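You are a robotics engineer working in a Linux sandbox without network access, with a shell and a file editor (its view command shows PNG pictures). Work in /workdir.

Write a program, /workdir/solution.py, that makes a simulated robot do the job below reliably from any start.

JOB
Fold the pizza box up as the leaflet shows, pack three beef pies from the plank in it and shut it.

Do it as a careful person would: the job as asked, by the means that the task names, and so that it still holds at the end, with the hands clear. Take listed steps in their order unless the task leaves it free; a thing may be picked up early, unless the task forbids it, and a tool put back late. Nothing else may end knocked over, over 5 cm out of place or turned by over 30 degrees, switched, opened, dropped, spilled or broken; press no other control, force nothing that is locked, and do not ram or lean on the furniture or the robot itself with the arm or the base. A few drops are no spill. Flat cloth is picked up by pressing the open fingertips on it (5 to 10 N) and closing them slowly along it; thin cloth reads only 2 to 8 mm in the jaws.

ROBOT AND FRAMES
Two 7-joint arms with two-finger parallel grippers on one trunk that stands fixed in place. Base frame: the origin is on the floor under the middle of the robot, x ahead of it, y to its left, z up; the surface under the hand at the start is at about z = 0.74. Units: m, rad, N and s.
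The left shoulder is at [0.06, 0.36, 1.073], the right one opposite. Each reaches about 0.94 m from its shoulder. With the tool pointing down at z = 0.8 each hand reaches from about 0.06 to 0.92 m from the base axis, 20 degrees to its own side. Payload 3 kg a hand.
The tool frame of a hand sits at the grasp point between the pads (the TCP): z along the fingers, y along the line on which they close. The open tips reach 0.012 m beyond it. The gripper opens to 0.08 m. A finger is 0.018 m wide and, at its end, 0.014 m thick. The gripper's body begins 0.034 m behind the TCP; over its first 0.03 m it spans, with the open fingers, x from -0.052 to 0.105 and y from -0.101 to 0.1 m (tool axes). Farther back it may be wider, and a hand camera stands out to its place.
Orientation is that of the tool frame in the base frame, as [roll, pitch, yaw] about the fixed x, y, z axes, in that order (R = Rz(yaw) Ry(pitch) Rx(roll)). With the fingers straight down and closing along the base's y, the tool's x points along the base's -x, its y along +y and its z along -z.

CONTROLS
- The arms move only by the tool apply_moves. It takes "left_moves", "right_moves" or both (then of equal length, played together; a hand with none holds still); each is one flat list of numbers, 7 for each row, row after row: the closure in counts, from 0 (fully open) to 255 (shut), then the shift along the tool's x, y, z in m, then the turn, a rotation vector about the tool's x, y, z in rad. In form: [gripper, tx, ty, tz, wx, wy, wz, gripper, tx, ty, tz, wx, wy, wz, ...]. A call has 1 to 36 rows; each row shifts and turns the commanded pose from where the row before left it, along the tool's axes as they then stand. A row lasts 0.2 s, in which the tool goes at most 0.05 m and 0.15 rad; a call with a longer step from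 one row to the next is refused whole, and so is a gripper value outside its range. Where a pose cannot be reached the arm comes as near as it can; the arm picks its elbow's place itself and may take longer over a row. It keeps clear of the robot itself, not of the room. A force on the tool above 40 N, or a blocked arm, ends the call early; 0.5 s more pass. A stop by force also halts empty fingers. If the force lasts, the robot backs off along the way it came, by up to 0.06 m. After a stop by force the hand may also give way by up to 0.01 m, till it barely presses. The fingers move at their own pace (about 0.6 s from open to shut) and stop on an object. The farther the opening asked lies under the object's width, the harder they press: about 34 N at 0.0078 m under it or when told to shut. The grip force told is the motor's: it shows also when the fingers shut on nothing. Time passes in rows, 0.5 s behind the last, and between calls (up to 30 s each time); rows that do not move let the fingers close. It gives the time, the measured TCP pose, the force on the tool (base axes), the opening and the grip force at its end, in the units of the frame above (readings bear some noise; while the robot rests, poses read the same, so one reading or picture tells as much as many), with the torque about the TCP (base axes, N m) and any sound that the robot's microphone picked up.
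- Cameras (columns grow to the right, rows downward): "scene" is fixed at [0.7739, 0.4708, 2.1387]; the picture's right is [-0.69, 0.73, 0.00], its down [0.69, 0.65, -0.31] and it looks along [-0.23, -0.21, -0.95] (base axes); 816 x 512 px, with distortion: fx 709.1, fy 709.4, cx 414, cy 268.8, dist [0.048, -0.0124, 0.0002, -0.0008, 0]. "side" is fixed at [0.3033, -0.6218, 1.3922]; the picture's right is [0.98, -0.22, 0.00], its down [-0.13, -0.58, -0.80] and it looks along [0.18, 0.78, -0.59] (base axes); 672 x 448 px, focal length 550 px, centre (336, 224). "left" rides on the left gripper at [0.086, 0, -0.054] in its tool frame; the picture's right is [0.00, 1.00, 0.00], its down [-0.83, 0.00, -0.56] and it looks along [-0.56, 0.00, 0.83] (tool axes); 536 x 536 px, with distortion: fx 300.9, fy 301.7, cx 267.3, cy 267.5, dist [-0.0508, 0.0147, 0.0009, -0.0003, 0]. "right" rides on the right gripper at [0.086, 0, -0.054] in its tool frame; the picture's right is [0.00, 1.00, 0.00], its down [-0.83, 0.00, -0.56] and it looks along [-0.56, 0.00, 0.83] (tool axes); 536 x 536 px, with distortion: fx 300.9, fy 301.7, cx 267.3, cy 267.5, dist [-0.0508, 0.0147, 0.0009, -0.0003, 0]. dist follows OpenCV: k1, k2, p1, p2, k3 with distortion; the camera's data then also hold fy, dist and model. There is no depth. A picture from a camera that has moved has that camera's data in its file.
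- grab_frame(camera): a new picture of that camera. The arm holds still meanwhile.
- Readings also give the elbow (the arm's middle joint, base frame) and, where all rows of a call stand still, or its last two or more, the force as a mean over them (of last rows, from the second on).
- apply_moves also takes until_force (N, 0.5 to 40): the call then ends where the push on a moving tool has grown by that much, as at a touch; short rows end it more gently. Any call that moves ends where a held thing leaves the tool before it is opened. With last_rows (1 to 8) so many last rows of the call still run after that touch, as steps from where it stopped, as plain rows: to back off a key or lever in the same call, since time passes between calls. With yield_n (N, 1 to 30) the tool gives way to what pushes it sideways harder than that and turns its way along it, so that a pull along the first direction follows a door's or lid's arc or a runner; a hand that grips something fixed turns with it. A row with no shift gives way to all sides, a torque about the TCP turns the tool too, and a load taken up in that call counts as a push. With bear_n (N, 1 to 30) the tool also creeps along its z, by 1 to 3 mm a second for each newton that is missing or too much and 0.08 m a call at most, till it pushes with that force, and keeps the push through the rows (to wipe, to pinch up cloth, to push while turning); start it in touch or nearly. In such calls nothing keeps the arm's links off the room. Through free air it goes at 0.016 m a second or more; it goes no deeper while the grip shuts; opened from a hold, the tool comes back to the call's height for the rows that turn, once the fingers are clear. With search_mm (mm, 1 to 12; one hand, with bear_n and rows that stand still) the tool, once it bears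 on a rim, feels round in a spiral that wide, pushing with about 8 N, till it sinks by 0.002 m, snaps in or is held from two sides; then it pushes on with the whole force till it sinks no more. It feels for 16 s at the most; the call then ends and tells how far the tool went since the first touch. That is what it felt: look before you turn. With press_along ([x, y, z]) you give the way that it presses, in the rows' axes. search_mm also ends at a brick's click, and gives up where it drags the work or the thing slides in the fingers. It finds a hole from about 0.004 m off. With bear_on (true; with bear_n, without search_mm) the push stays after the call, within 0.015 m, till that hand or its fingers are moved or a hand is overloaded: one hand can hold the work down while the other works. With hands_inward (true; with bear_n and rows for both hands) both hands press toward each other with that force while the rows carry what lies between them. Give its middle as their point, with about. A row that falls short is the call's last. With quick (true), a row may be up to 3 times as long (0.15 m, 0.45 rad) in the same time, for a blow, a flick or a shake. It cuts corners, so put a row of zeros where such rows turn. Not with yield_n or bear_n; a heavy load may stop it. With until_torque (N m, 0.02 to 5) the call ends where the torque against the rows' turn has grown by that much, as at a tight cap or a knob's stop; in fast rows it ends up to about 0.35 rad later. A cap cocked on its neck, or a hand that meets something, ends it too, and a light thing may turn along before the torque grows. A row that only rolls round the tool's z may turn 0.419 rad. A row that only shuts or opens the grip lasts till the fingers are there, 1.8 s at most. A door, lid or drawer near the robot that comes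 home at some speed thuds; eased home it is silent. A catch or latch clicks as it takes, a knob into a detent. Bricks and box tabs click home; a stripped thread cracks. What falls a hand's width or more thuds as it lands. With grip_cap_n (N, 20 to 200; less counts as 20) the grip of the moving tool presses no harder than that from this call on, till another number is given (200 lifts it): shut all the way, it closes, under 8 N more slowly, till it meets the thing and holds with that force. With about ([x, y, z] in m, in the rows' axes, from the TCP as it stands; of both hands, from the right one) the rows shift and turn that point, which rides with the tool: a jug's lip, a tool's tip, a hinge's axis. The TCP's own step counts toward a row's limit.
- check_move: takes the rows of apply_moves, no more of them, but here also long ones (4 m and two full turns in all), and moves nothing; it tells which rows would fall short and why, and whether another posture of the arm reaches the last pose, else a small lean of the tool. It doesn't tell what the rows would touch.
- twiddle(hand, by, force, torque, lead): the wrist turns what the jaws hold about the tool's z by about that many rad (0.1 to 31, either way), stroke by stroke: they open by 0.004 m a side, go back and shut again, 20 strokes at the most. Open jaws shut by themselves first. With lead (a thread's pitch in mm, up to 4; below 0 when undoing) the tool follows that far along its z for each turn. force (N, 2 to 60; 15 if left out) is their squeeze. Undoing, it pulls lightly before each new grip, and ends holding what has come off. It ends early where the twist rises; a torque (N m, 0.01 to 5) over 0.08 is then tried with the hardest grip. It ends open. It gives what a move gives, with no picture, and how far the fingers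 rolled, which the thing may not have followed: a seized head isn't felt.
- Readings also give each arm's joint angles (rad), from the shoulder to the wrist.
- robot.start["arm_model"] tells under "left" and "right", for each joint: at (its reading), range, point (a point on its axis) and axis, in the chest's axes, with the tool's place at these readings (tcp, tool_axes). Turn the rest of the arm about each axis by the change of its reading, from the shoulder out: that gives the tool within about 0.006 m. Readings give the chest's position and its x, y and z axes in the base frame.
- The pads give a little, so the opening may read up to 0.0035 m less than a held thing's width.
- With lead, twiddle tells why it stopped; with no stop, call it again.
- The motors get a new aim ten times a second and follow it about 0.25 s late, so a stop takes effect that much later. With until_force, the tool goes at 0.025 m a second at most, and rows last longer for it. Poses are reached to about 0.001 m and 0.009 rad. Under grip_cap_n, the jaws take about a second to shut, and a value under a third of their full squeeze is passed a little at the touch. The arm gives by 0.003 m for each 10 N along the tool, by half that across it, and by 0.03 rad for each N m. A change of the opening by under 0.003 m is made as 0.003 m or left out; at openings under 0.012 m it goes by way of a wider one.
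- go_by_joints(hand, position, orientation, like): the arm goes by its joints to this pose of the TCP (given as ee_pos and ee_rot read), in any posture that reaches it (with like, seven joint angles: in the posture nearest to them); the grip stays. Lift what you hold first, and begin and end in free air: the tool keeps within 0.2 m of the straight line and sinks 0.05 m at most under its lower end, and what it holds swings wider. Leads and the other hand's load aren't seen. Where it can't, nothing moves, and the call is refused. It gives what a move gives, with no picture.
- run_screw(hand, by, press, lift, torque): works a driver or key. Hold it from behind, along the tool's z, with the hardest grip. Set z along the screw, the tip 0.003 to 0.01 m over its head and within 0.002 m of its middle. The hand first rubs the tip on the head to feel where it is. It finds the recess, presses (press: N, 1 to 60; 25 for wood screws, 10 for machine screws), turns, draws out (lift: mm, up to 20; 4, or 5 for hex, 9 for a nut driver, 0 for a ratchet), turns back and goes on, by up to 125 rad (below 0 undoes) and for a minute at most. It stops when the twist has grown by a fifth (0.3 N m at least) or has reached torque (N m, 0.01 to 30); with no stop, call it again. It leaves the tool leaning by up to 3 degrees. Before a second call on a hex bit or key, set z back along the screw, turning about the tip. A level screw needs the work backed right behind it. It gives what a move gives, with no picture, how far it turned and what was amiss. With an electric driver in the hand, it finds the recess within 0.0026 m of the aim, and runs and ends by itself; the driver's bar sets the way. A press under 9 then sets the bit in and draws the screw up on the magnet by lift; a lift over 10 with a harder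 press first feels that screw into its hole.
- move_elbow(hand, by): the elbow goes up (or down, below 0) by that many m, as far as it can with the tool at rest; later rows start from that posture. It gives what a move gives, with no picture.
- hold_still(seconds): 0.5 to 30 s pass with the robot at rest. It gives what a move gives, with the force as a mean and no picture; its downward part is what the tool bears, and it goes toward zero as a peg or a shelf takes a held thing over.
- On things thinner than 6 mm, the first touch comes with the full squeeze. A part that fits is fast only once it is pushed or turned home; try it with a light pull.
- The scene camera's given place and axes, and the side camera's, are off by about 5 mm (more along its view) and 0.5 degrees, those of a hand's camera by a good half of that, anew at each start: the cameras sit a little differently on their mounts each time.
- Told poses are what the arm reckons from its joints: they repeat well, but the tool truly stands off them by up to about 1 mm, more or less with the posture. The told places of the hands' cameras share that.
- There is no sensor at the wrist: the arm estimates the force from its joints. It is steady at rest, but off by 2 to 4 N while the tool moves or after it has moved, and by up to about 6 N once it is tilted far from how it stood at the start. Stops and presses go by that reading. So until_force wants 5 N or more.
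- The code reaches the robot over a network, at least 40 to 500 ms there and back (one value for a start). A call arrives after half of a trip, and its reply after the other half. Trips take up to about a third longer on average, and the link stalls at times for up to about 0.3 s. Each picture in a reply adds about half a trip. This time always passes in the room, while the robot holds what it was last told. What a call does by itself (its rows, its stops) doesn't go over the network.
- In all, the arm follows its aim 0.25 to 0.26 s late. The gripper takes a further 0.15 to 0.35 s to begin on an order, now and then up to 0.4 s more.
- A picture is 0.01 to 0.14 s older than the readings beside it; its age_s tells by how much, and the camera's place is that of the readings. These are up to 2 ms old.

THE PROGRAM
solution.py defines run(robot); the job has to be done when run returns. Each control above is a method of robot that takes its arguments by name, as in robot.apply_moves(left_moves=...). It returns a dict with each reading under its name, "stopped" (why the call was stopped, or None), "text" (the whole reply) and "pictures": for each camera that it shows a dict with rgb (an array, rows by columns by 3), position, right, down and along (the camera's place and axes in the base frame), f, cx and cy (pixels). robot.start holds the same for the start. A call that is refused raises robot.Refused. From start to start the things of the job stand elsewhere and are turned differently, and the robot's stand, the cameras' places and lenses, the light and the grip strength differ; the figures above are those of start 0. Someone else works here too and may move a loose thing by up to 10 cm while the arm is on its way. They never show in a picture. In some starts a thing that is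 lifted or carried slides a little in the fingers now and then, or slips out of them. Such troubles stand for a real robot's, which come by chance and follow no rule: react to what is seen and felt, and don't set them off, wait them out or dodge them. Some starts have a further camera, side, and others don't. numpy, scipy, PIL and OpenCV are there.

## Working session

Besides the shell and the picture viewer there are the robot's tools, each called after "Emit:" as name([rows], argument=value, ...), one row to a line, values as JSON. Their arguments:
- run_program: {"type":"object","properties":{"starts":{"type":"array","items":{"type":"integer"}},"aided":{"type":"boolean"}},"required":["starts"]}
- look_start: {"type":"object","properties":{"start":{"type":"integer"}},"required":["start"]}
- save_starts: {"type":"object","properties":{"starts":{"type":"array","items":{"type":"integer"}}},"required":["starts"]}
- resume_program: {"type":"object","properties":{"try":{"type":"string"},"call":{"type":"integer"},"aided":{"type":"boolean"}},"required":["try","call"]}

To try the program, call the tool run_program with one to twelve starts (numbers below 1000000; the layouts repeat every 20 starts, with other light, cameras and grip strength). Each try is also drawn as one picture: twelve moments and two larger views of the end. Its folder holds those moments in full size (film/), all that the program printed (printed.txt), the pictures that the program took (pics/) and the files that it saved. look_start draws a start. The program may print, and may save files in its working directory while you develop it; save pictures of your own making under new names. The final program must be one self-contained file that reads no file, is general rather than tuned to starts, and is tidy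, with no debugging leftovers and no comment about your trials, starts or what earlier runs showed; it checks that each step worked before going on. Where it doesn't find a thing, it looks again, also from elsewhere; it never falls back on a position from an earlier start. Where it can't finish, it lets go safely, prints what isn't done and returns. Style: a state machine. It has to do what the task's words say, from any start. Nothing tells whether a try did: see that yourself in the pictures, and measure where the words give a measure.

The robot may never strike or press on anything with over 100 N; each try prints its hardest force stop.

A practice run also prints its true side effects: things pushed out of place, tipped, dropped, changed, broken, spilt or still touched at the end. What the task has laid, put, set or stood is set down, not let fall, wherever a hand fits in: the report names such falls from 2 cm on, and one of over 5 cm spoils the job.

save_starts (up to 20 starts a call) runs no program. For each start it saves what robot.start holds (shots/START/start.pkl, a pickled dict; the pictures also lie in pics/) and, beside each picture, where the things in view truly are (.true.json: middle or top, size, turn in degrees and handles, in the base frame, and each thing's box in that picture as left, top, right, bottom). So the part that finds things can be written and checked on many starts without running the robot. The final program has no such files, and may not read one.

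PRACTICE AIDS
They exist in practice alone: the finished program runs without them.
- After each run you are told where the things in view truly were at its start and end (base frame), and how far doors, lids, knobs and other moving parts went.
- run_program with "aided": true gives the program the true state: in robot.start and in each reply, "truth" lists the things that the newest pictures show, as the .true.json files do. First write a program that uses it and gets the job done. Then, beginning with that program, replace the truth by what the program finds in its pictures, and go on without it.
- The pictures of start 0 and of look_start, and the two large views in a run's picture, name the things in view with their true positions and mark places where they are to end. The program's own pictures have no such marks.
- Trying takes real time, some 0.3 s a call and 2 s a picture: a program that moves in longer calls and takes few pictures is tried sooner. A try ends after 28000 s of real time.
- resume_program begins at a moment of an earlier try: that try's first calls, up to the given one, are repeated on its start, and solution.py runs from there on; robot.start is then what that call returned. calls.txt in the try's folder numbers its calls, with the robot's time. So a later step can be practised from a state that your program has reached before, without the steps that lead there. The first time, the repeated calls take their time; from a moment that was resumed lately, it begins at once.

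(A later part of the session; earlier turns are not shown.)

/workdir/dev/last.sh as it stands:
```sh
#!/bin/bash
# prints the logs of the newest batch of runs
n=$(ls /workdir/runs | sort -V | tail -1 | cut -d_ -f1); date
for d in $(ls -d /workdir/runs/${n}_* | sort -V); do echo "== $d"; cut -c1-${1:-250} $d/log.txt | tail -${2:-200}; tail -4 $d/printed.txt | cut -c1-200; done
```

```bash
            yield from ((depth * cos(top), depth * sin(top)), (depth * cos(25) + 3, depth * sin(25)), (depth + 8, 12))

        arms.move(through(arc))

    def lift_edge(self, hand, crease, yaw, top, bite=6.0):
        """Start a fold with one hand: press the finger against the card's edge and lift it by friction."""
        arms, depth, axes = self.arms, crease.depth, crease.tool(yaw, -4)

        def through(spots):
            return {hand: [crease.finger(*spot, axes) + (20,) for spot in spots]}

        arms.fly(through([(depth + 6, 80), (depth + 6, 8), (depth + 6, 3), (depth + 6, 3)]))
        arms.move(through([(depth + 4, self.SKIM)] * 2 + [
            (depth - inward, self.SKIM + rise) for inward, rise in ((-1, 0), (1, 0), (3, 0), (bite - 1, .5), (bite, 2.5))]))
        radius = depth - bite
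        arms.move(through([(radius * cos(a), self.SKIM + radius * sin(a)) for a in np.linspace(7, top, 9)]
                          + [(depth * cos(top), depth * sin(top)),
                             (depth * cos(top - 15) + 3, depth * sin(top - 15)), (depth + 7, 13)]))

    @staticmethod
    def bend_way(crease, start, top, lead, axes_at):
        angles = np.linspace(start, top, int((top - start) / 8) + 2)
        return [crease.finger(*crease.push_spot(a, np.interp(a, (start, start + 14), (1, lead))), axes_at(a))
                for a in angles]

    @staticmethod
    def release_way(crease, top, axes_at):
        rest = 0.6 * top - 4
        angles = np.arange(top, rest - 25, -15)
        way = [crease.finger(*crease.push_spot(a, -3), axes_at(a)) for a in angles]
        return way + [(way[-1][0] + 6 * crease.outward,)]

    def overbend_side(self, hand, creases, angles):
        """One hand bends its side wall far over while the other backs the wall opposite."""
        arms, top = self.arms, 134
        other = next(h for h in creases if h != hand)
        crease, backed, start, stands = creases[hand], creases[other], angles[hand], angles[other]

        def axes_at(angle):
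            return crease.tool(0, np.interp(angle, (50, 110), (0, 10)))

        if stands < 45:
            back_axes, back_out, back_z = backed.tool(0, 4), SIDE_DEPTH * cos(stands) + CARD / 2 * sin(stands), 2.5
        else:
            back_axes, back_out, back_z = backed.tool(0, 12), CARD / 2, 8
        out, height = crease.push_spot(start, 1)
        clear = SIDE_DEPTH + 8
        above = {h: max(14, arms.place(h)[2] - TIP) for h in creases}
        arms.fly({hand: [crease.finger(clear, max(height + 6, above[hand]), axes_at(start)) + (40,),
                         crease.finger(out + 6, height, axes_at(start))],
                  other: [backed.finger(clear, above[other], back_axes) + (40,),
                          backed.finger(max(back_out, SIDE_DEPTH * cos(stands)) + 5, back_z, back_axes)]})
        arms.move({hand: [crease.finger(out + 2, height, axes_at(start))] + self.bend_way(crease, start, top, 4, axes_at),
                   other: backed.finger(back_out, back_z, back_axes)})
        arms.wait(7)
        arms.fly({hand: self.release_way(crease, top, axes_at) + [crease.finger(clear, SIDE_DEPTH - 12, axes_at(0))]})

    def fold_sides(self, angle):
        sign = {'left': 1, 'right': -1}
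        creases = {hand: Crease((s * SIDE_HINGE, 0), (s, 0), SIDE_DEPTH) for hand, s in sign.items()}
        stands = {hand: angle[SIDE[s] + ' side'] for hand, s in sign.items()}
        self.line_up(creases, 0)
        if min(stands.values()) < 10:
            self.buckle(creases, 11.7, 40)
            stands = {hand: max(a, 17) for hand, a in stands.items()}
        for hand in HANDS:
            if stands[hand] < 70:
                self.overbend_side(hand, creases, stands)
                stands[hand] = 79
        self.fall_out(creases)

    def line_up(self, creases, v, height=120):
        """Bring one hand behind the other, each over its flap."""
        self.arms.fly({hand: [(vec(crease.outward[0] * 150, v + shift * (1 if hand == 'left' else -1), z), tool(0))
                              for shift, z in ((110, height + 40), (30, height))] for hand, crease in creases.items()})

    def fall_out(self, creases, height=110):
        ways = {}
        for hand, crease in creases.items():
            v = self.arms.aimed(hand)[0][1]
            u = crease.outward[0] * 152
            ways[hand] = [(vec(u, v, self.arms.aimed(hand)[0][2] + 15), tool(0)), (vec(u, v, height),),
                          (vec(u * 0.8, v + (110 if hand == 'left' else -110), height + 40),)]
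        self.arms.fly(ways)
        self.arms.lift_elbows()

    def fold_ears(self, end, sides):
        """Sweep the ears at one end inward, far over, while the other hand holds the card down at the other end."""
        arms, top = self.arms, 160
        hand, holder = ('left', 'right') if end > 0 else ('right', 'left')
        arms.fly({hand: (vec(0, end * 190, 140), tool(0), 0), holder: (vec(0, -end * 175, 140), tool(end * 90), 80)})
        arms.press(holder, 0, -end * 175, tool(end * 90), 80, 9)
        for side in sides:
            axes = tool(0, (6 * side, 0))
            hinge = vec(side * 93, end * EAR_HINGE, 16) - axes @ (0, 0, TIP)

            def spot(angle, clear=0):
                along = vec(-side * sin(angle), end * cos(angle), 0)
                normal = vec(side * cos(angle), end * sin(angle), 0)
                radius = np.interp(angle, (0, 20, 45, 70, 90, 115, 150), (56, 58, 54, 48, 46, 46, 44))
                return hinge + radius * along + normal * (CARD / 2 + 9 * abs(normal[0]) + 16 * abs(normal[1]) + clear)

            arms.fly({hand: [(vec(*spot(0, 16)[:2], 90), axes), (spot(0, 16),)]})
            arms.move({hand: [(spot(a),) for a in np.linspace(0, top, 16)]})
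            arms.wait(4)
            arms.fly({hand: [(spot(a),) for a in np.linspace(top, 70, 6)] + [(vec(*spot(70)[:2], 90),)]})
        arms.fly({hand: (vec(0, end * 190, 120), tool(0))})
        arms.rise(holder)

    def raise_front(self, start):
        arms = self.arms
        arms.fly({'left': (vec(0, 210, 140), tool(-90), 20), 'right': (vec(0, -90, 140), tool(0), 20)})
        arms.press('right', 0, -72, tool(0, (8, 0)), 20, 9)
        if start < 25:
            self.lift_edge('left', Crease((0, 147), (0, 1), 49), -90, 50, bite=5.5)
        wall = Crease((0, WALL_HINGE), (0, 1), 86)
        axes = wall.tool(-90, -4)

        def spot(angle):
            return wall.finger(wall.depth * cos(angle), max(2, CARD / 2 + wall.depth * sin(angle) - 13), axes)

        arms.fly({'left': [wall.finger(106, 15, axes), wall.finger(102.5, 2.5, axes)]})
        arms.move({'left': [spot(a) for a in np.arange(10, 101, 6)]})
        arms.wait(3)
        arms.fly({'left': [spot(a) for a in np.arange(90, 40, -12)] + [(vec(0, 190, 120),)]})
        arms.rise('right')

    def roll_front(self):
        """Roll the inner wall over the front ears and press its tabs home; True if both were heard to click.

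        The right hand bears on the back ears meanwhile: that holds the box and sets the side walls upright.
        """
        arms = self.arms

        def on_ears(height, opening):
            return vec(0, -EAR_HINGE, height + TIP), tool(90), opening

        def pad(v, height):
            return vec(0, v + FINGER_THICK + 12.5, height + TIP), tool(0), 25

        arms.fly({'left': (vec(0, 215, 140), tool(0), 25), 'right': on_ears(125, 80)})
        arms.fly({'right': [on_ears(100, 80), on_ears(54, 80)]})
        arms.move({'right': [on_ears(*spot) for spot in ((47, 80), (44, 74), (41, 68), (38, 62), (34, 62), (31, 62))
                             for _ in range(3)]})
        arc = [inner_wall_point(*angles, 30) for angles in ((38, 5, 30), (45, 9, 42), (60, 12, 50), (80, 15, 56))]
        arms.fly({'left': [pad(165, 100), pad(160, arc[0][1])]})
        arms.move({'left': [pad(*spot) for spot in arc] + [pad(62, 58)]}, step=8)
        arms.move({'left': [pad(59, 50), pad(59, 32), pad(60, 26)]}, step=3)
        arms.rise('right')
        clicks = arms.clicks
        arms.move({'left': [(vec(0, min(EAR_HINGE, 98 - opening / 2), height + TIP), None, opening)
                            for opening, height in ((20, 22), (16, 18), (12, 14), (9, 10), (5, 10), (5, 6), (5, 3))
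                            for _ in range(4)]})
        for height in (0, -2, -3.5):
            if arms.clicks < clicks + 2:
                arms.move({'left': [(vec(0, EAR_HINGE, height + TIP),)] * 3})
        arms.move({'left': [(vec(0, EAR_HINGE, 19), None, 30)] * 4})
        arms.fly({'left': (vec(0, EAR_HINGE, 120),)})
        return arms.clicks >= clicks + 2

    def fold_wings(self, angle):
        """Fold both wings just upright: their spring against the side walls is what keeps the lid shut."""
        arms, v = self.arms, -240
        sign = {'left': -1, 'right': 1}
        creases = {hand: Crease((s * WING_HINGE, v), (s, 0), WING_DEPTH) for hand, s in sign.items()}
        stands = {hand: angle[SIDE[s] + ' wing'] for hand, s in sign.items()}
        self.line_up(creases, v)
        if min(stands.values()) < 10:
            self.buckle(creases, 13.7, 45)
            stands = {hand: max(a, 16) for hand, a in stands.items()}
        ways = {'before': {}, 'fold': {}, 'after': {}}
        for hand, crease in creases.items():
            axes, start = crease.tool(0, 4), stands[hand]
            spots = [crease.push_spot(a, np.interp(a, (start, start + 14), (1, 4))) for a in np.linspace(start, 62, 8)]
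            ways['before'][hand] = crease.finger(WING_DEPTH + 6, spots[0][1], axes) + (40,)
            ways['fold'][hand] = [crease.finger(*spot, axes) for spot in spots + [(10, 20), (5, 17), (1, 14), (-2, 12), (-3, 12)]]
            ways['after'][hand] = [crease.finger(*spot, axes) for spot in ((3, 14), (12, 20), (24, 20), (WING_DEPTH + 6, 20))]
        arms.fly(ways['before'])
        arms.move(ways['fold'])
        arms.fly(ways['after'])
        self.fall_out(creases)

    def fold_flap(self, start):
        """Bend the flap right over, so that it rests a little past upright and slips in behind the front wall."""
        arms, top = self.arms, 168
        crease = Crease((0, -FLAP_HINGE), (0, -1), FLAP_DEPTH)
        arms.fly({'left': (vec(0, -120, 150), tool(-90), 80), 'right': (vec(0, -380, 140), tool(90), 20)})
        arms.press('left', 0, -180, tool(-90, (0, 6)), 80, 9)
        if start < 10:
            self.lift_edge('right', crease, 90, 48)
            start = 16
        axes = crease.tool(90, 6)
        out, height = crease.push_spot(start, 1)
        arms.fly({'right': [crease.finger(FLAP_DEPTH + 6, height + 1, axes), crease.finger(out + 3, height, axes)]})
        arms.move({'right': self.bend_way(crease, start, top, 3, lambda a: axes)})
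        arms.wait(6)
        arms.fly({'right': self.release_way(crease, top, lambda a: axes)})
        arms.rise('right', 120)
        arms.rise('left', 140)

    def hold_tray(self):
        self.arms.fly({'left': (vec(0, 30, 150), tool(-90), 80)})
        self.arms.press('left', 0, 30, tool(-90, (0, 11)), 80, 6)

    def start_lid(self, flap):
        """Take the lid by its flap and lift it until it no longer falls back flat."""
        arms, top = self.arms, 52

        def pinch(angle, flex=0.0):
            heading = angle + min(flap, 100) - flex
            return lid_point(angle, 0, LID_LENGTH) + 24 * vec(0, -cos(heading), sin(heading)), tool(0, (0, heading - 90))

        arms.fly({'right': (vec(0, -322, 120), tool(0), 36)})
        self.hold_tray()
        arms.fly({'right': [(pinch(0)[0] + (0, 5, 45), pinch(0)[1]), pinch(0)]})
        arms.grip('right', 0)
        if not 1 < arms.width('right') < 6:
            raise Trouble('the flap is not between the fingers')
        arms.move({'right': [pinch(a, min(a / 2, 8)) for a in np.linspace(3, top, 13)]})
        arms.wait(3)
        arms.move({'right': [pinch(a, 8 * (a - 24) / (top - 24)) for a in np.linspace(top, 24, 6)]})
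        arms.grip('right', 36)
        place, axes = arms.aimed('right')
        arms.fly({'right': [(place - 45 * axes[:, 2],), (vec(0, -320, 190), tool(0))]})
        arms.rise('left', 140)

    def raise_lid(self, start):
        """Push the lid up from behind until the back wall stands."""
        arms, lean, top = self.arms, 20, 104
        axes = tool(90, (0, -lean))

        def behind(angle, clear=0.0):
            inset = np.interp(angle, (10, 45), (11, 22))
            on_face = angle < 90 - lean
            bend = np.interp(angle, (20, 40), (0, 8)) + max(0, angle - 90)
            touch = lid_point(min(angle, 90), bend, LID_LENGTH - (0 if on_face else inset), -CARD / 2)
            return touch - (0, clear, 0) - axes @ (-FINGER_HALF, 0, TIP - (inset if on_face else 0)), axes, 0

        first = behind(start - 1, 14)[0]
        arms.fly({'right': (vec(0, first[1] - 30, first[2] + 110), axes, 0)})
        self.hold_tray()
        arms.fly({'right': [(first + (0, -20, 0),), (first,)]})
        arms.move({'right': [behind(a) for a in np.linspace(start, top, 20)]})
        arms.wait(6)
        arms.fly({'right': [behind(a, 4) for a in np.linspace(top, 40, 7)]})
        arms.fly({'right': [(arms.aimed('right')[0] + (0, -50, 20),), (vec(0, -340, 270), tool(30))]})
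        arms.rise('left', 140)

    def shut_lid(self, angle):
        """Hold both wings in and swing the lid down until they are well inside the side walls.

        The tray is drawn forward on the way: its drag on the table keeps the back wall upright.
        """
        arms, along, off, held, drag, end = self.arms, 150, 24, 83, 62, 77
        sign = {'left': -1, 'right': 1}
        back, lid = angle['back'], angle['lid']
        wings = {hand: angle[SIDE[s] + ' wing'] for hand, s in sign.items()}
        creases = {hand: Crease((0, 0), (s, 0), 0) for hand, s in sign.items()}

        def beside(hand, out, back, lid, wing=90, ahead=0.0, above=0.0):
            point = lid_point(back, lid, along, off - WING_DEPTH * (1 - sin(wing))) + (0, ahead, above)
            place, axes = creases[hand].finger(out, 0, creases[hand].tool(0, 14))
            return place + point, axes, 0

        def rim(wing):
            return WING_HINGE + CARD / 2 + WING_DEPTH * cos(wing)

        self.line_up(creases, lid_point(back, lid, along, off)[1], 260)
        arms.fly({hand: [beside(hand, 138, back, lid, above=60), beside(hand, rim(wing) + 8, back, lid, wing)]
                  for hand, wing in wings.items()})
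        arms.move({hand: [beside(hand, rim(w) - 3 - 3 * k / 8, back, lid, w) for k, w in enumerate(np.linspace(wing, 90, 9))]
                   + [beside(hand, held, back, lid)] for hand, wing in wings.items()})
        swing = ([(b, np.interp(b, (back, 90), (lid, 22)), 0) for b in np.linspace(back, 90, 10)[1:]]
                 + [(90, 22 + k, 7.5 * k) for k in range(1, 7)]
                 + [(90, l, np.interp(l, (28, 55, end), (45, drag - 3, drag))) for l in np.linspace(28, end, 16)[1:]])
        arms.move({hand: [beside(hand, held, b, l, ahead=ahead) for b, l, ahead in swing] for hand in HANDS})
        arms.move({hand: [beside(hand, out, 90, end, ahead=drag) for out in (86, 90, 96, 104, 115)] for hand in HANDS})
        self.fall_out(creases, 150)

    def press_lid(self):
        arms = self.arms
        arms.fly({'left': [(vec(0, 60, 170), tool(0), 40), (vec(0, 60, 115),)]})
        arms.move({'left': (vec(0, 60, 59.5),)}, step=4)
        arms.wait(4)
        arms.rise('left', 150)


E
cat > src/f_job.py <<'E'
class Job:
    """The state machine. Every state acts, then looks; what is seen decides which state comes next."""

    TRIES = {'pack': 8}
    WORK_Y = -20.0
    SLOTS = ((36, 24, 0), (-36, 24, 0), (0, -38, -90))      # u, v and the hand's yaw for each pie

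    def __init__(self, robot):
        self.arms = Arms(robot)
        self.eyes = Eyes(robot)
        self.folder = Folder(self.arms)
        self.box = None
        self.work_x = None
        self.tabs_home = False
        self.pies = []

    def run(self):
        state, tries = 'find', {}
        while state != 'done':
            tries[state] = tries.get(state, 0) + 1
            if tries[state] > self.TRIES.get(state, 3):
                self.let_go()
                print(f'Not finished: the step "{state}" did not succeed, and the steps after it are not done.')
                return
            try:
                getattr(self, state)()
            except Trouble as trouble:
                print(f'{state}: {trouble}')
                self.let_go()
            state = self.next_state(state)
        print('The box is folded, packed and shut.')

    def next_state(self, last):
        if self.box is None:
            return 'find'
        self.look(last)
        angle = self.box.angle

        def all_over(least, ending):
            return all(value >= least for name, value in angle.items() if name.endswith(ending))

        if not self.tabs_home:
            if not all_over(10, 'side') and not self.in_place():
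                return 'place'
            if not all_over(66, 'side'):
                return 'sides'
            if not all_over(75, 'back ear'):
                return 'back_ears'
            if not all_over(75, 'front ear'):
                return 'front_ears'
            return 'front' if angle['front'] < 28 else 'roll'
        if angle['lid'] > 65 and angle['back'] > 80:
            return 'done' if angle['lid'] > 86.5 else 'press'
        if not all_over(35, 'wing'):
            return 'wings'
        if angle['flap'] < 94:
            return 'flap'
        if angle['back'] < 30:
            return 'lid_off_table' if angle['back'] + angle['lid'] < 5.5 else 'lid_up'
        return 'pack' if len(self.packed()) < 3 else 'shut'

    def view_from_above(self, left_v=80, right_v=-250, height=230):
        arms = self.arms
        goal = {'left': (vec(-30, left_v, height), tool(-15), 80), 'right': (vec(-30, right_v, height), tool(15), 80)}
        arms.fly({hand: [(vec(*arms.aimed(hand)[0][:2], max(height - 60, arms.aimed(hand)[0][2])),), goal[hand]]
                  for hand in HANDS})
        arms.lift_elbows()
        return [self.eyes.picture(hand) for hand in HANDS]

    def look(self, after):
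        high = self.box.angle['back'] > 25 or after in ('lid_up', 'shut')
        views = self.view_from_above(height=300 if high else 230)
        self.box = self.eyes.track(self.box, views, after)
        self.arms.frame = self.box.frame
        self.pies = self.eyes.pies(views, self.box, self.pies)

    def let_go(self):
        for hand in HANDS:
            try:
                self.arms.aim[hand] = self.arms.measured(hand)
                self.arms.grip(hand, max(36, min(80, self.arms.width(hand) + 20)))
                self.arms.rise(hand, self.arms.place(hand)[2] + 70)
            except Trouble as trouble:
                print(f'letting go: {trouble}')

    def find(self):
        self.arms.frame = Frame(480, 40, 0)
        views = self.view_from_above(160, -160, 260)
        self.box = self.eyes.find(views)
        self.arms.frame = self.box.frame
        for left, right in (((0, 120, 200, -90), (0, -260, 200, 0)), ((-20, 150, 170, 40), (0, -240, 200, 90)),
                            ((-30, 80, 280, -15), (-20, -250, 170, -40))):
            self.arms.fly({hand: (vec(*pose[:3]), tool(pose[3])) for hand, pose in zip(HANDS, (left, right))})
            views += [self.eyes.picture(hand) for hand in HANDS]
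        self.box = self.eyes.calibrate(self.box, views)
        self.pies = self.eyes.pies(views, self.box, [])

    def work_place(self):
        """Square to the robot, as near as the table allows, and clear of the pies' plank."""
        x = self.work_x or 410
        y = min([self.WORK_Y] + [pie[1] - 315 for pie in self.pies if abs(pie[0] - x) < 120])
        return Frame(x, max(y, -60), 0)

    def in_place(self):
        here, goal = self.box.frame, self.work_place()
        return self.work_x and np.abs(here.origin - goal.origin).max() < 12 and abs(here.heading) < 3

    def table_reaches(self, x):
        """Feel with a fingertip, beside the card, whether the table's top reaches to x. None if the card is in the way."""
        arms = self.arms
        spots = [vec(x, y, TABLE_Z) for y in (0, 50, -50, 100, -100, 150, -150)]
        free = [spot for spot in spots if abs(self.box.frame.from_base(spot)[0]) > SIDE_HINGE + SIDE_DEPTH + 24]
        if not free:
            return None
        arms.frame = Frame(x, free[0][1], 0)
        hand, other, away = ('left', 'right', -300) if free[0][1] >= 0 else ('right', 'left', 300)
        arms.fly({hand: (vec(0, 0, 120), tool(0), 0), other: (vec(130, away, 200), tool(0))})
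        arms.fly({hand: [(vec(0, 0, TIP + 10),), (vec(0, 0, TIP + 4),)]})
        arms.move({hand: [(vec(0, 0, TIP - 4),)] * 2}, step=2.5)
        found = arms.give(hand)[2] > 2
        arms.rise(hand, 60)
        arms.frame = self.box.frame
        return found

    def place(self):
        """Draw the flat card, under both hands' fingertips, to where both arms can work on it."""
        arms, here = self.arms, self.box.frame
        if self.work_x is None:
            self.work_x = next((x for x in range(410, 560, 30)
                                if x > here.origin[0] - 45 or self.table_reaches(x - 115) is not False), 560)
            self.look('feel')
            here = self.box.frame
        goal, spots = self.work_place(), {'left': vec(0, 110, 0), 'right': vec(0, -230, 0)}
        arms.fly({hand: (spot + 110 * UP, tool(0), 20) for hand, spot in spots.items()})
        for hand, spot in spots.items():
            arms.press(hand, *spot[:2], tool(0), 20, 4)
        steps = [Frame(*(here.origin + k * (goal.origin - here.origin))[:2], here.heading * (1 - k))
                 for k in np.linspace(0, 1, 7)[1:]]
        pressed = {hand: arms.aimed(hand)[0] for hand in HANDS}
        arms.move({hand: [(here.from_base(step.to_base(pressed[hand])), here.axes.T @ step.axes @ tool(0)) for step in steps]
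                   for hand in HANDS}, step=10)
        self.box.frame = arms.frame = goal
        for hand in HANDS:
            arms.rise(hand)

    def sides(self):
        self.folder.fold_sides(self.box.angle)

    def ears(self, end):
        self.folder.fold_ears(end, [s for s in SIDE if self.box.angle[f'{SIDE[s]} {END[end]} ear'] < 75])

    def back_ears(self):
        self.ears(-1)

    def front_ears(self):
        self.ears(1)

    def front(self):
        self.folder.raise_front(self.box.angle['front'] + self.box.angle['inner'])

    def roll(self):
        self.tabs_home = self.folder.roll_front()

    def wings(self):
        self.folder.fold_wings(self.box.angle)

    def flap(self):
        self.folder.fold_flap(self.box.angle['flap'])

    def lid_off_table(self):
        self.folder.start_lid(self.box.angle['flap'])

    def lid_up(self):
        self.folder.raise_lid(self.box.angle['back'] + self.box.angle['lid'])

    def packed(self):
        return [pie for pie in self.pies if np.abs(self.box.frame.from_base(pie)[:2]).max() < 70]

    def pack(self):
        arms, frame = self.arms, self.box.frame
        packed = [frame.from_base(pie) for pie in self.packed()]
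        loose = [p for p in map(frame.from_base, self.pies) if np.abs(p[:2]).max() >= 70]
        if not loose:
            views = self.view_from_above(330, -250, 260)
            self.pies = self.eyes.pies(views, self.box, self.pies)
            return
        pie = min(loose, key=lambda p: p[1])
        others = [p - pie for p in loose if p is not pie]
        yaw = max((0, -30, 30, -60, 60, -90), key=lambda a: -max(
            [0.5] + [abs(tool(a)[:, 1] @ gap) / np.linalg.norm(gap) for gap in others if np.linalg.norm(gap) < 130]))
        arms.fly({'left': (vec(*pie[:2], 130), tool(yaw), 76)})
        arms.lift_elbows()
        pie = frame.from_base(self.eyes.pie_near(self.eyes.picture('left'), frame.to_base(pie)))
        bottom = pie[2] - 14
        arms.fly({'left': [(vec(*pie[:2], 90),), (vec(*pie[:2], bottom + 40),)]})
        arms.move({'left': (vec(*pie[:2], bottom + 18),)}, step=10)
        arms.grip('left', 46.5)
        if arms.grip_force('left') < 1.5:
            raise Trouble('no pie between the fingers')
        u, v, yaw = max(self.SLOTS, key=lambda slot: min([56] + [np.linalg.norm(p[:2] - slot[:2]) for p in packed]))
        arms.move({'left': [(vec(*pie[:2], bottom + 28),), (vec(*pie[:2], 80),), (vec(u, v, 80), tool(yaw)),
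                            (vec(u, v, 32),), (vec(u, v, 26),), (vec(u, v, CARD + 18),)]}, step=30)
        arms.grip('left', 64)
        arms.rise('left', 120)
        self.pies = [p for p in self.pies if np.linalg.norm(p - frame.to_base(pie)) > 40] + [frame.to_base((u, v, 17))]

    def shut(self):
        self.folder.shut_lid(self.box.angle)

    def press(self):
        self.folder.press_lid()


def run(robot):
    Job(robot).run()
E
cat > src/x_truth.py <<'E'
# ---------------- development only: perception from the truth, logs and data
import pickle
np.set_printoptions(precision=1, suppress=True, linewidth=200)
_LOG = open('log.txt', 'w')
def log(*a): print(*a, file=_LOG, flush=True)
NAMES = {'left side':'far side','right side':'near side','left front ear':'far front ear','right front ear':'near front ear','left back ear':'far back ear','right back ear':'near back ear','front wall':'front','wall top':'top','inner wall':'inner','back wall':'back','lid':'lid','left lid wing':'far wing','right lid wing':'near wing','lid flap':'flap'}
SHORT = {'far side':'fS','near side':'nS','far front ear':'fFe','near front ear':'nFe','far back ear':'fBe','near back ear':'nBe','far wing':'fW','near wing':'nW'}
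def show(angle, prev=None): return ' '.join('%s=%.0f'%(SHORT.get(k,k),v) for k,v in angle.items() if abs(v-(prev or {}).get(k,0))>1.5)
class TBox:
    def __init__(s, frame, angle): s.frame, s.angle = frame, dict(angle)
def true_state(things, old=None):
    T = {t['name'].replace('pizza box ',''): t for t in things}
    angle = dict(old.angle) if old else {k: 0.0 for k in NAMES.values()}
    angle.update({NAMES[k]: t['now'] for k, t in T.items() if k in NAMES})
    if 'pizza box' not in T: return TBox(old.frame if old else None, angle)
    t = T['pizza box']; th = (t['yaw']+360) % 360-180; A = [(0,0)]; P = [t['centre'][:2]]
    ref = {'left side':(91.5,0),'right side':(-91.5,0),'back wall':(0,-96.5),'front wall':(0,96.5)}
    if abs(angle['back']) < 1:
        ref['lid'] = (0,-144.8)
        if abs(angle['lid']) < 1: ref.update({'left lid wing':(87.1,-236.3),'right lid wing':(-87.1,-236.3),'lid flap':(0,-328)})
    for k, q in ref.items():
        if k in T: A.append(q); P.append(T[k]['pivot'][:2])
    A = np.array(A,float); P = np.array(P)*1000
    if len(A) > 3:
        a = A-A.mean(0); p = P-P.mean(0); th = np.degrees(np.arctan2((a[:,0]*p[:,1]-a[:,1]*p[:,0]).sum(), (a*p).sum()))
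    return TBox(Frame(*(P.mean(0)-turn((0,0,th))[:2,:2]@A.mean(0)), th), angle)
def true_pies(things):
    out = []
    for t in things:
        if t['name'] == 'beef pie' and all(np.linalg.norm(vec(*t['centre'])*1000-p) > 10 for p in out): out.append(vec(*t['centre'])*1000)
    return out
DATA = []
class TruthEyes:
    def __init__(s, robot): s.robot = robot; s.n = 0; s.state = None
    def picture(s, camera):
        r = s.robot.grab_frame(camera=camera); v = dict(r['pictures'][camera], truth=r['truth'], name=camera, n=s.n, time=r['time']); s.n += 1
        return v
    def _things(s, views): return [t for v in views for t in v['truth']]
    def _save(s, tag, views, old):
        st = s.state
        DATA.append(dict(tag=tag, views=[{k: x for k, x in v.items() if k != 'rgb'} for v in views], pose=(*st.frame.origin[:2], st.frame.heading), angle=dict(st.angle), pies=true_pies(s._things(views))))
        pickle.dump(DATA, open('data.pkl', 'wb'))
        log('%-13s t=%.0f box %.0f %.0f %.1f' % (tag, views[-1]['time'], *st.frame.origin[:2], st.frame.heading), show(st.angle, old and old.angle))
    def track(s, box, views, tag):
        old = s.state; s.state = true_state(s._things(views), old); s._save(tag, views, old); return TBox(s.state.frame, s.state.angle)
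    def find(s, views): return s.track(None, views, 'first')
    def calibrate(s, box, views): return s.track(box, views, 'calib')
    def pies(s, views, box, known):
        new = true_pies(s._things(views))
        return new+[p for p in known if all(np.linalg.norm(p-q) > 40 for q in new)][:3-len(new)]
    def pie_near(s, view, p):
        s._save('pie', [view], s.state); return min(true_pies(view['truth']), key=lambda q: np.linalg.norm(q-p))
def _swivel(s, h):
    d = s.measured(h)[0][:2]-SHOULDER[h]; e = 1000*vec(*s.reply[h+'_elbow'][:2])-SHOULDER[h]
    return (d[0]*e[1]-d[1]*e[0])/np.linalg.norm(d)
_TRACE = open('trace.txt', 'w'); _take0 = Arms._take; _play0 = Arms._play
def _trace(s, hands, mark=''):
    import sys
    f = sys._getframe(1); names = []
    while f: names.append(f.f_code.co_name); f = f.f_back
    who = '/'.join([n for n in names if n not in ('_trace','_play','move','fly','run','<module>','_run_code','_run_module_code','run_path','_run_module_as_main','<genexpr>')][:2])
    ang = {NAMES[k]: t['now'] for t in s.reply.get('truth', []) for k in [t['name'].replace('pizza box ','')] if k in NAMES}
    prev = getattr(s, '_ang', {}); ch = show(ang, prev); s._ang = {**prev, **{k: v for k, v in ang.items() if abs(v-prev.get(k,0)) > 1.5}}
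    line = '%s%.0f %s '%(mark, s.reply['time'], who)+' '.join('%s%s e%s F%s w%.0f'%(h[0], s.place(h).round(0), s.give(h), (s.frame.axes.T@vec(*s.reply[h+'_contact_force'])).round(0), s.width(h)) for h in hands)+' elb %.0f %.0f '%(_swivel(s,'left'), _swivel(s,'right'))+ch
    line = line.replace('. ',' ').replace('.]',']').replace('[ ','[').replace('[ ','[').replace('  ',' ').replace('  ',' ')
    print(line, file=_TRACE, flush=True); return line
def _play(s, chains):
    try: _play0(s, chains)
    except Trouble:
        log(_trace(s, chains, 'STOP ')); log('   ', (s.reply['stopped'] or '')[:110], *_extra(s)); raise
    _trace(s, chains)
    if _extra(s): log('  NOTE t=%.0f'%s.reply['time'], *_extra(s))
def _extra(s): return [l[:200] for l in s.reply['text'].split('\n') if l.strip() and not l.startswith(('left_','right_','time','chest','stop','hardest')) and 'joints allow' not in l]
Arms._play = _play
_let_go0 = Job.let_go
def _let_go(s):
    import sys
    log('  TROUBLE', str(sys.exc_info()[1])[:80]); _let_go0(s); s._troubles = getattr(s, '_troubles', 0)+1
    if s._troubles >= MAX_TROUBLES: raise SystemExit
Job.let_go = _let_go
MAX_TROUBLES = 3
_run0 = run
def run(robot):
    try: _run0(robot)
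    except SystemExit: pass
E
cat > dev/mk2.sh <<'E'
#!/bin/bash
cd /workdir; cat src/a_head.py src/b_arms.py src/e_fold.py src/f_job.py src/x_truth.py > solution.py; echo "Eyes = TruthEyes" >> solution.py; [ -n "$1" ] && cat $1 >> solution.py; python -m py_compile solution.py
E
chmod +x dev/mk2.sh; dev/mk2.sh
```

```text
/dev/vda        252G  2.1G   80G   3% /
```

Emit:
run_program(starts=[15,11,7], aided=true)

```text
start 15: the program crashed; ended at 3 s after 2 calls; force stops 0; side effects: none; picture: runs/049_start15/film.png
truly, at the start (base frame, m): pizza box middle [0.387, 0.09, 0.741], turned -175.0 degrees; beef pie middle [0.513, 0.53, 0.766], turned -144.0 degrees; pizza box inside top [0.388, 0.088, 0.743], turned -175.0 degrees; beef pie middle [0.378, 0.388, 0.766], turned 136.0 degrees; beef pie middle [0.436, 0.467, 0.766], turned 176.0 degrees; plank middle [0.441, 0.463, 0.746], turned -44.0 degrees; pizza box left side middle [0.503, 0.101, 0.741], turned to 0.0 degrees (shut 90.0, open 0.0); pizza box left back ear middle [0.513, -0.019, 0.741], turned to 0.0 degrees (shut 90.0, open 0.0); pizza box left front ear middle [0.491, 0.222, 0.741], turned to -0.0 degrees (shut 90.0, open 0.0); pizza box back wall middle [0.398, -0.03, 0.741], turned to -0.0 degrees (shut 90.0, open 0.0); pizza box front wall middle [0.376, 0.21, 0.741], turned to -0.0 degrees (shut 90.0, open 0.0); pizza box wall top middle [0.374, 0.238, 0.741], turned to -0.0 degrees (shut 90.0, open 0.0); pizza box inner wall middle [0.371, 0.264, 0.741], turned to 0.0 degrees (shut 90.0, open 0.0); box leaflet middle [0.692, -0.086, 0.873], turned -95.0 degrees; pizza box right side middle [0.272, 0.079, 0.741], turned to 0.0 degrees (shut 90.0, open 0.0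); pizza box left lid wing middle [0.515, -0.139, 0.741], turned to 0.0 degrees (shut 90.0, open 0.0)
truly, at the end (base frame, m): pizza box middle [0.387, 0.09, 0.741], turned -175.0 degrees; beef pie middle [0.513, 0.53, 0.766], turned -144.0 degrees; pizza box inside top [0.388, 0.088, 0.743], turned -175.0 degrees; beef pie middle [0.378, 0.388, 0.766], turned 136.0 degrees; beef pie middle [0.436, 0.467, 0.766], turned 176.0 degrees; pizza box lid middle [0.409, -0.145, 0.741], turned to 0.0 degrees (shut 90.0, open 0.0); pizza box left front ear middle [0.491, 0.222, 0.741], turned to -0.0 degrees (shut 90.0, open 0.0); pizza box left lid wing middle [0.515, -0.139, 0.741], turned to 0.0 degrees (shut 90.0, open 0.0); pizza box front wall middle [0.376, 0.21, 0.741], turned to -0.0 degrees (shut 90.0, open 0.0); pizza box wall top middle [0.374, 0.238, 0.741], turned to -0.0 degrees (shut 90.0, open 0.0); pizza box inner wall middle [0.371, 0.264, 0.741], turned to 0.0 degrees (shut 90.0, open 0.0); pizza box back wall middle [0.398, -0.03, 0.741], turned to -0.0 degrees (shut 90.0, open 0.0); pizza box left side middle [0.503, 0.101, 0.741], turned to 0.0 degrees (shut 90.0, open 0.0); pizza box left back ear middle [0.513, -0.019, 0.741], turned to 0.0 degrees (shut 90.0, open 0.0); pizza box lid flap middle [0.419, -0.256, 0.741], turned to 0.0 degrees (shut 90.0, open 0.0); box leaflet middle [0.692, -0.086, 0.873], turned -95.0 degrees
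truly, parts that move: pizza box left side turns from 90 (shut) to 0 (open) degrees: 0 at the start, 0 to 0 on the way, 0 at the end; pizza box left back ear turns from 90 (shut) to 0 (open) degrees: 0 at the start, 0 to 0 on the way, 0 at the end; pizza box left front ear turns from 90 (shut) to 0 (open) degrees: -0 at the start, -0 to -0 on the way, -0 at the end; pizza box back wall turns from 90 (shut) to 0 (open) degrees: -0 at the start, -0 to -0 on the way, -0 at the end; pizza box front wall turns from 90 (shut) to 0 (open) degrees: -0 at the start, -0 to -0 on the way, -0 at the end; pizza box wall top turns from 90 (shut) to 0 (open) degrees: -0 at the start, -0 to -0 on the way, -0 at the end; pizza box inner wall turns from 90 (shut) to 0 (open) degrees: 0 at the start, 0 to 0 on the way, 0 at the end; pizza box right side turns from 90 (shut) to 0 (open) degrees: 0 at the start, 0 to 0 on the way, 0 at the end
Traceback (most recent call last):
  File "solution.py", line 854, in run
    try: _run0(robot)
         ~~~~~^^^^^^^
  File "solution.py", line 770, in run
    Job(robot).run()
    ~~~~~~~~~~~~~~^^
  File "solution.py", line 581, in run
    getattr(self, state)()
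    ~~~~~~~~~~~~~~~~~~~~^^
  File "solution.py", line 643, in find
    views = self.view_from_above(160, -160, 260)
  File "solution.py", line 623, in view_from_above
    return [self.eyes.picture(hand) for hand in HANDS]
            ~~~~~~~~~~~~~~~~~^^^^^^
  File "solution.py", line 806, in picture
    r = s.robot.grab_frame(camera=camera); v = dict(r['pictures'][camera], truth=r['truth'], name=camera, n=s.n, time=r['time']); s.n += 1
                                                                                                                      ~^^^^^^^^
KeyError: 'time'

start 11: the program crashed; ended at 3 s after 2 calls; force stops 0; side effects: none; picture: runs/049_start11/film.png
truly, at the start (base frame, m): pizza box middle [0.67, 0.062, 0.741], turned 142.0 degrees; beef pie middle [0.676, 0.449, 0.766], turned -50.0 degrees; pizza box inside top [0.669, 0.061, 0.743], turned 142.0 degrees; beef pie middle [0.578, 0.461, 0.766], turned -10.0 degrees; beef pie middle [0.774, 0.46, 0.766], turned -90.0 degrees; pizza box back wall middle [0.597, -0.033, 0.741], turned to -0.0 degrees (shut 90.0, open 0.0); pizza box right back ear middle [0.506, 0.038, 0.741], turned to 0.0 degrees (shut 90.0, open 0.0); pizza box left back ear middle [0.688, -0.103, 0.741], turned to 0.0 degrees (shut 90.0, open 0.0); pizza box lid middle [0.526, -0.124, 0.741], turned to 0.0 degrees (shut 90.0, open 0.0); pizza box right side middle [0.579, 0.133, 0.741], turned to 0.0 degrees (shut 90.0, open 0.0); pizza box left side middle [0.762, -0.008, 0.741], turned to 0.0 degrees (shut 90.0, open 0.0); pizza box right lid wing middle [0.44, -0.062, 0.741], turned to 0.0 degrees (shut 90.0, open 0.0); pizza box left lid wing middle [0.608, -0.192, 0.741], turned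 to 0.0 degrees (shut 90.0, open 0.0); pizza box front wall middle [0.744, 0.158, 0.741], turned to -0.0 degrees (shut 90.0, open 0.0); pizza box right front ear middle [0.654, 0.23, 0.741], turned to -0.0 degrees (shut 90.0, open 0.0); pizza box wall top middle [0.761, 0.18, 0.741], turned to -0.0 degrees (shut 90.0, open 0.0)
truly, at the end (base frame, m): pizza box middle [0.67, 0.062, 0.741], turned 142.0 degrees; beef pie middle [0.676, 0.449, 0.766], turned -50.0 degrees; pizza box inside top [0.669, 0.061, 0.743], turned 142.0 degrees; beef pie middle [0.578, 0.461, 0.766], turned -10.0 degrees; beef pie middle [0.774, 0.46, 0.766], turned -90.0 degrees; pizza box right lid wing middle [0.44, -0.062, 0.741], turned to 0.0 degrees (shut 90.0, open 0.0); pizza box lid middle [0.526, -0.124, 0.741], turned to 0.0 degrees (shut 90.0, open 0.0); pizza box lid flap middle [0.458, -0.212, 0.741], turned to 0.0 degrees (shut 90.0, open 0.0); pizza box right side middle [0.579, 0.133, 0.741], turned to 0.0 degrees (shut 90.0, open 0.0); pizza box right back ear middle [0.506, 0.038, 0.741], turned to 0.0 degrees (shut 90.0, open 0.0); pizza box back wall middle [0.597, -0.033, 0.741], turned to -0.0 degrees (shut 90.0, open 0.0); pizza box left lid wing middle [0.608, -0.192, 0.741], turned to 0.0 degrees (shut 90.0, open 0.0); pizza box right front ear middle [0.654, 0.23, 0.741], turned to -0.0 degrees (shut 90.0, open 0.0); pizza box left back ear middle [0.688, -0.103, 0.741], turned to 0.0 degrees (shut 90.0, open 0.0); pizza box front wall middle [0.744, 0.158, 0.741], turned to -0.0 degrees (shut 90.0, open 0.0); pizza box wall top middle [0.761, 0.18, 0.741], turned to -0.0 degrees (shut 90.0, open 0.0)
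truly, parts that move: pizza box back wall turns from 90 (shut) to 0 (open) degrees: -0 at the start, -0 to -0 on the way, -0 at the end; pizza box right back ear turns from 90 (shut) to 0 (open) degrees: 0 at the start, 0 to 0 on the way, 0 at the end; pizza box left back ear turns from 90 (shut) to 0 (open) degrees: 0 at the start, 0 to 0 on the way, 0 at the end; pizza box lid turns from 90 (shut) to 0 (open) degrees: 0 at the start, 0 to 0 on the way, 0 at the end; pizza box right side turns from 90 (shut) to 0 (open) degrees: 0 at the start, 0 to 0 on the way, 0 at the end; pizza box left side turns from 90 (shut) to 0 (open) degrees: 0 at the start, 0 to 0 on the way, 0 at the end; pizza box right lid wing turns from 90 (shut) to 0 (open) degrees: 0 at the start, 0 to 0 on the way, 0 at the end; pizza box left lid wing turns from 90 (shut) to 0 (open) degrees: 0 at the start, 0 to 0 on the way, 0 at the end
Traceback (most recent call last):
  File "solution.py", line 854, in run
    try: _run0(robot)
         ~~~~~^^^^^^^
  File "solution.py", line 770, in run
    Job(robot).run()
    ~~~~~~~~~~~~~~^^
  File "solution.py", line 581, in run
    getattr(self, state)()
    ~~~~~~~~~~~~~~~~~~~~^^
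  File "solution.py", line 643, in find
    views = self.view_from_above(160, -160, 260)
  File "solution.py", line 623, in view_from_above
    return [self.eyes.picture(hand) for hand in HANDS]
            ~~~~~~~~~~~~~~~~~^^^^^^
  File "solution.py", line 806, in picture
    r = s.robot.grab_frame(camera=camera); v = dict(r['pictures'][camera], truth=r['truth'], name=camera, n=s.n, time=r['time']); s.n += 1
                                                                                                                      ~^^^^^^^^
KeyError: 'time'

start 7: the program crashed; ended at 3 s after 2 calls; force stops 0; side effects: none; picture: runs/049_start7/film.png
truly, at the start (base frame, m): pizza box middle [0.418, -0.062, 0.741], turned -167.0 degrees; beef pie middle [0.47, 0.28, 0.766], turned 64.0 degrees; pizza box inside top [0.419, -0.064, 0.743], turned -167.0 degrees; beef pie middle [0.524, 0.468, 0.766], turned -16.0 degrees; beef pie middle [0.508, 0.37, 0.766], turned 24.0 degrees; box leaflet middle [0.789, -0.04, 0.873], turned -93.0 degrees; pizza box left side middle [0.531, -0.036, 0.741], turned to 0.0 degrees (shut 90.0, open 0.0); pizza box left back ear middle [0.558, -0.153, 0.741], turned to 0.0 degrees (shut 90.0, open 0.0); plank middle [0.502, 0.372, 0.746], turned 164.0 degrees; pizza box left front ear middle [0.503, 0.083, 0.741], turned to -0.0 degrees (shut 90.0, open 0.0); pizza box back wall middle [0.446, -0.18, 0.741], turned to -0.0 degrees (shut 90.0, open 0.0); pizza box left lid wing middle [0.576, -0.271, 0.741], turned to 0.0 degrees (shut 90.0, open 0.0); pizza box front wall middle [0.391, 0.055, 0.741], turned to -0.0 degrees (shut 90.0, open 0.0); pizza box wall top middle [0.384, 0.082, 0.741], turned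 to -0.0 degrees (shut 90.0, open 0.0); pizza box inner wall middle [0.378, 0.108, 0.741], turned to 0.0 degrees (shut 90.0, open 0.0); pizza box lid middle [0.473, -0.292, 0.741], turned to 0.0 degrees (shut 90.0, open 0.0)
truly, at the end (base frame, m): pizza box middle [0.418, -0.062, 0.741], turned -167.0 degrees; beef pie middle [0.47, 0.28, 0.766], turned 64.0 degrees; pizza box inside top [0.419, -0.064, 0.743], turned -167.0 degrees; beef pie middle [0.524, 0.468, 0.766], turned -16.0 degrees; beef pie middle [0.508, 0.37, 0.766], turned 24.0 degrees; pizza box back wall middle [0.446, -0.18, 0.741], turned to -0.0 degrees (shut 90.0, open 0.0); pizza box left back ear middle [0.558, -0.153, 0.741], turned to 0.0 degrees (shut 90.0, open 0.0); pizza box inner wall middle [0.378, 0.108, 0.741], turned to 0.0 degrees (shut 90.0, open 0.0); pizza box left side middle [0.531, -0.036, 0.741], turned to 0.0 degrees (shut 90.0, open 0.0); pizza box left front ear middle [0.503, 0.083, 0.741], turned to -0.0 degrees (shut 90.0, open 0.0); pizza box wall top middle [0.384, 0.082, 0.741], turned to -0.0 degrees (shut 90.0, open 0.0); pizza box right back ear middle [0.334, -0.206, 0.741], turned to 0.0 degrees (shut 90.0, open 0.0); pizza box right side middle [0.306, -0.089, 0.741], turned to 0.0 degrees (shut 90.0, open 0.0); pizza box front wall middle [0.391, 0.055, 0.741], turned to -0.0 degrees (shut 90.0, open 0.0); pizza box lid middle [0.473, -0.292, 0.741], turned to 0.0 degrees (shut 90.0, open 0.0); plank middle [0.502, 0.372, 0.746], turned 164.0 degrees
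truly, parts that move: pizza box left side turns from 90 (shut) to 0 (open) degrees: 0 at the start, 0 to 0 on the way, 0 at the end; pizza box left back ear turns from 90 (shut) to 0 (open) degrees: 0 at the start, 0 to 0 on the way, 0 at the end; pizza box left front ear turns from 90 (shut) to 0 (open) degrees: -0 at the start, -0 to -0 on the way, -0 at the end; pizza box back wall turns from 90 (shut) to 0 (open) degrees: -0 at the start, -0 to -0 on the way, -0 at the end; pizza box left lid wing turns from 90 (shut) to 0 (open) degrees: 0 at the start, 0 to 0 on the way, 0 at the end; pizza box front wall turns from 90 (shut) to 0 (open) degrees: -0 at the start, -0 to -0 on the way, -0 at the end; pizza box wall top turns from 90 (shut) to 0 (open) degrees: -0 at the start, -0 to -0 on the way, -0 at the end; pizza box inner wall turns from 90 (shut) to 0 (open) degrees: 0 at the start, 0 to 0 on the way, 0 at the end
Traceback (most recent call last):
  File "solution.py", line 854, in run
    try: _run0(robot)
         ~~~~~^^^^^^^
  File "solution.py", line 770, in run
    Job(robot).run()
    ~~~~~~~~~~~~~~^^
  File "solution.py", line 581, in run
    getattr(self, state)()
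    ~~~~~~~~~~~~~~~~~~~~^^
  File "solution.py", line 643, in find
    views = self.view_from_above(160, -160, 260)
  File "solution.py", line 623, in view_from_above
    return [self.eyes.picture(hand) for hand in HANDS]
            ~~~~~~~~~~~~~~~~~^^^^^^
  File "solution.py", line 806, in picture
    r = s.robot.grab_frame(camera=camera); v = dict(r['pictures'][camera], truth=r['truth'], name=camera, n=s.n, time=r['time']); s.n += 1
                                                                                                                      ~^^^^^^^^
KeyError: 'time'
```

```bash
cd /workdir; dev/last.sh
```

```text
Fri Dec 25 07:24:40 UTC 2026
== /workdir/runs/049_start7
  File "solution.py", line 806, in picture
    r = s.robot.grab_frame(camera=camera); v = dict(r['pictures'][camera], truth=r['truth'], name=camera, n=s.n, time=r['time']); s.n += 1
                                                                                                                      ~^^^^^^^^
KeyError: 'time'
== /workdir/runs/049_start11
  File "solution.py", line 806, in picture
    r = s.robot.grab_frame(camera=camera); v = dict(r['pictures'][camera], truth=r['truth'], name=camera, n=s.n, time=r['time']); s.n += 1
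                                                                                                                      ~^^^^^^^^
KeyError: 'time'
== /workdir/runs/049_start15
  File "solution.py", line 806, in picture
    r = s.robot.grab_frame(camera=camera); v = dict(r['pictures'][camera], truth=r['truth'], name=camera, n=s.n, time=r['time']); s.n += 1
                                                                                                                      ~^^^^^^^^
KeyError: 'time'
```

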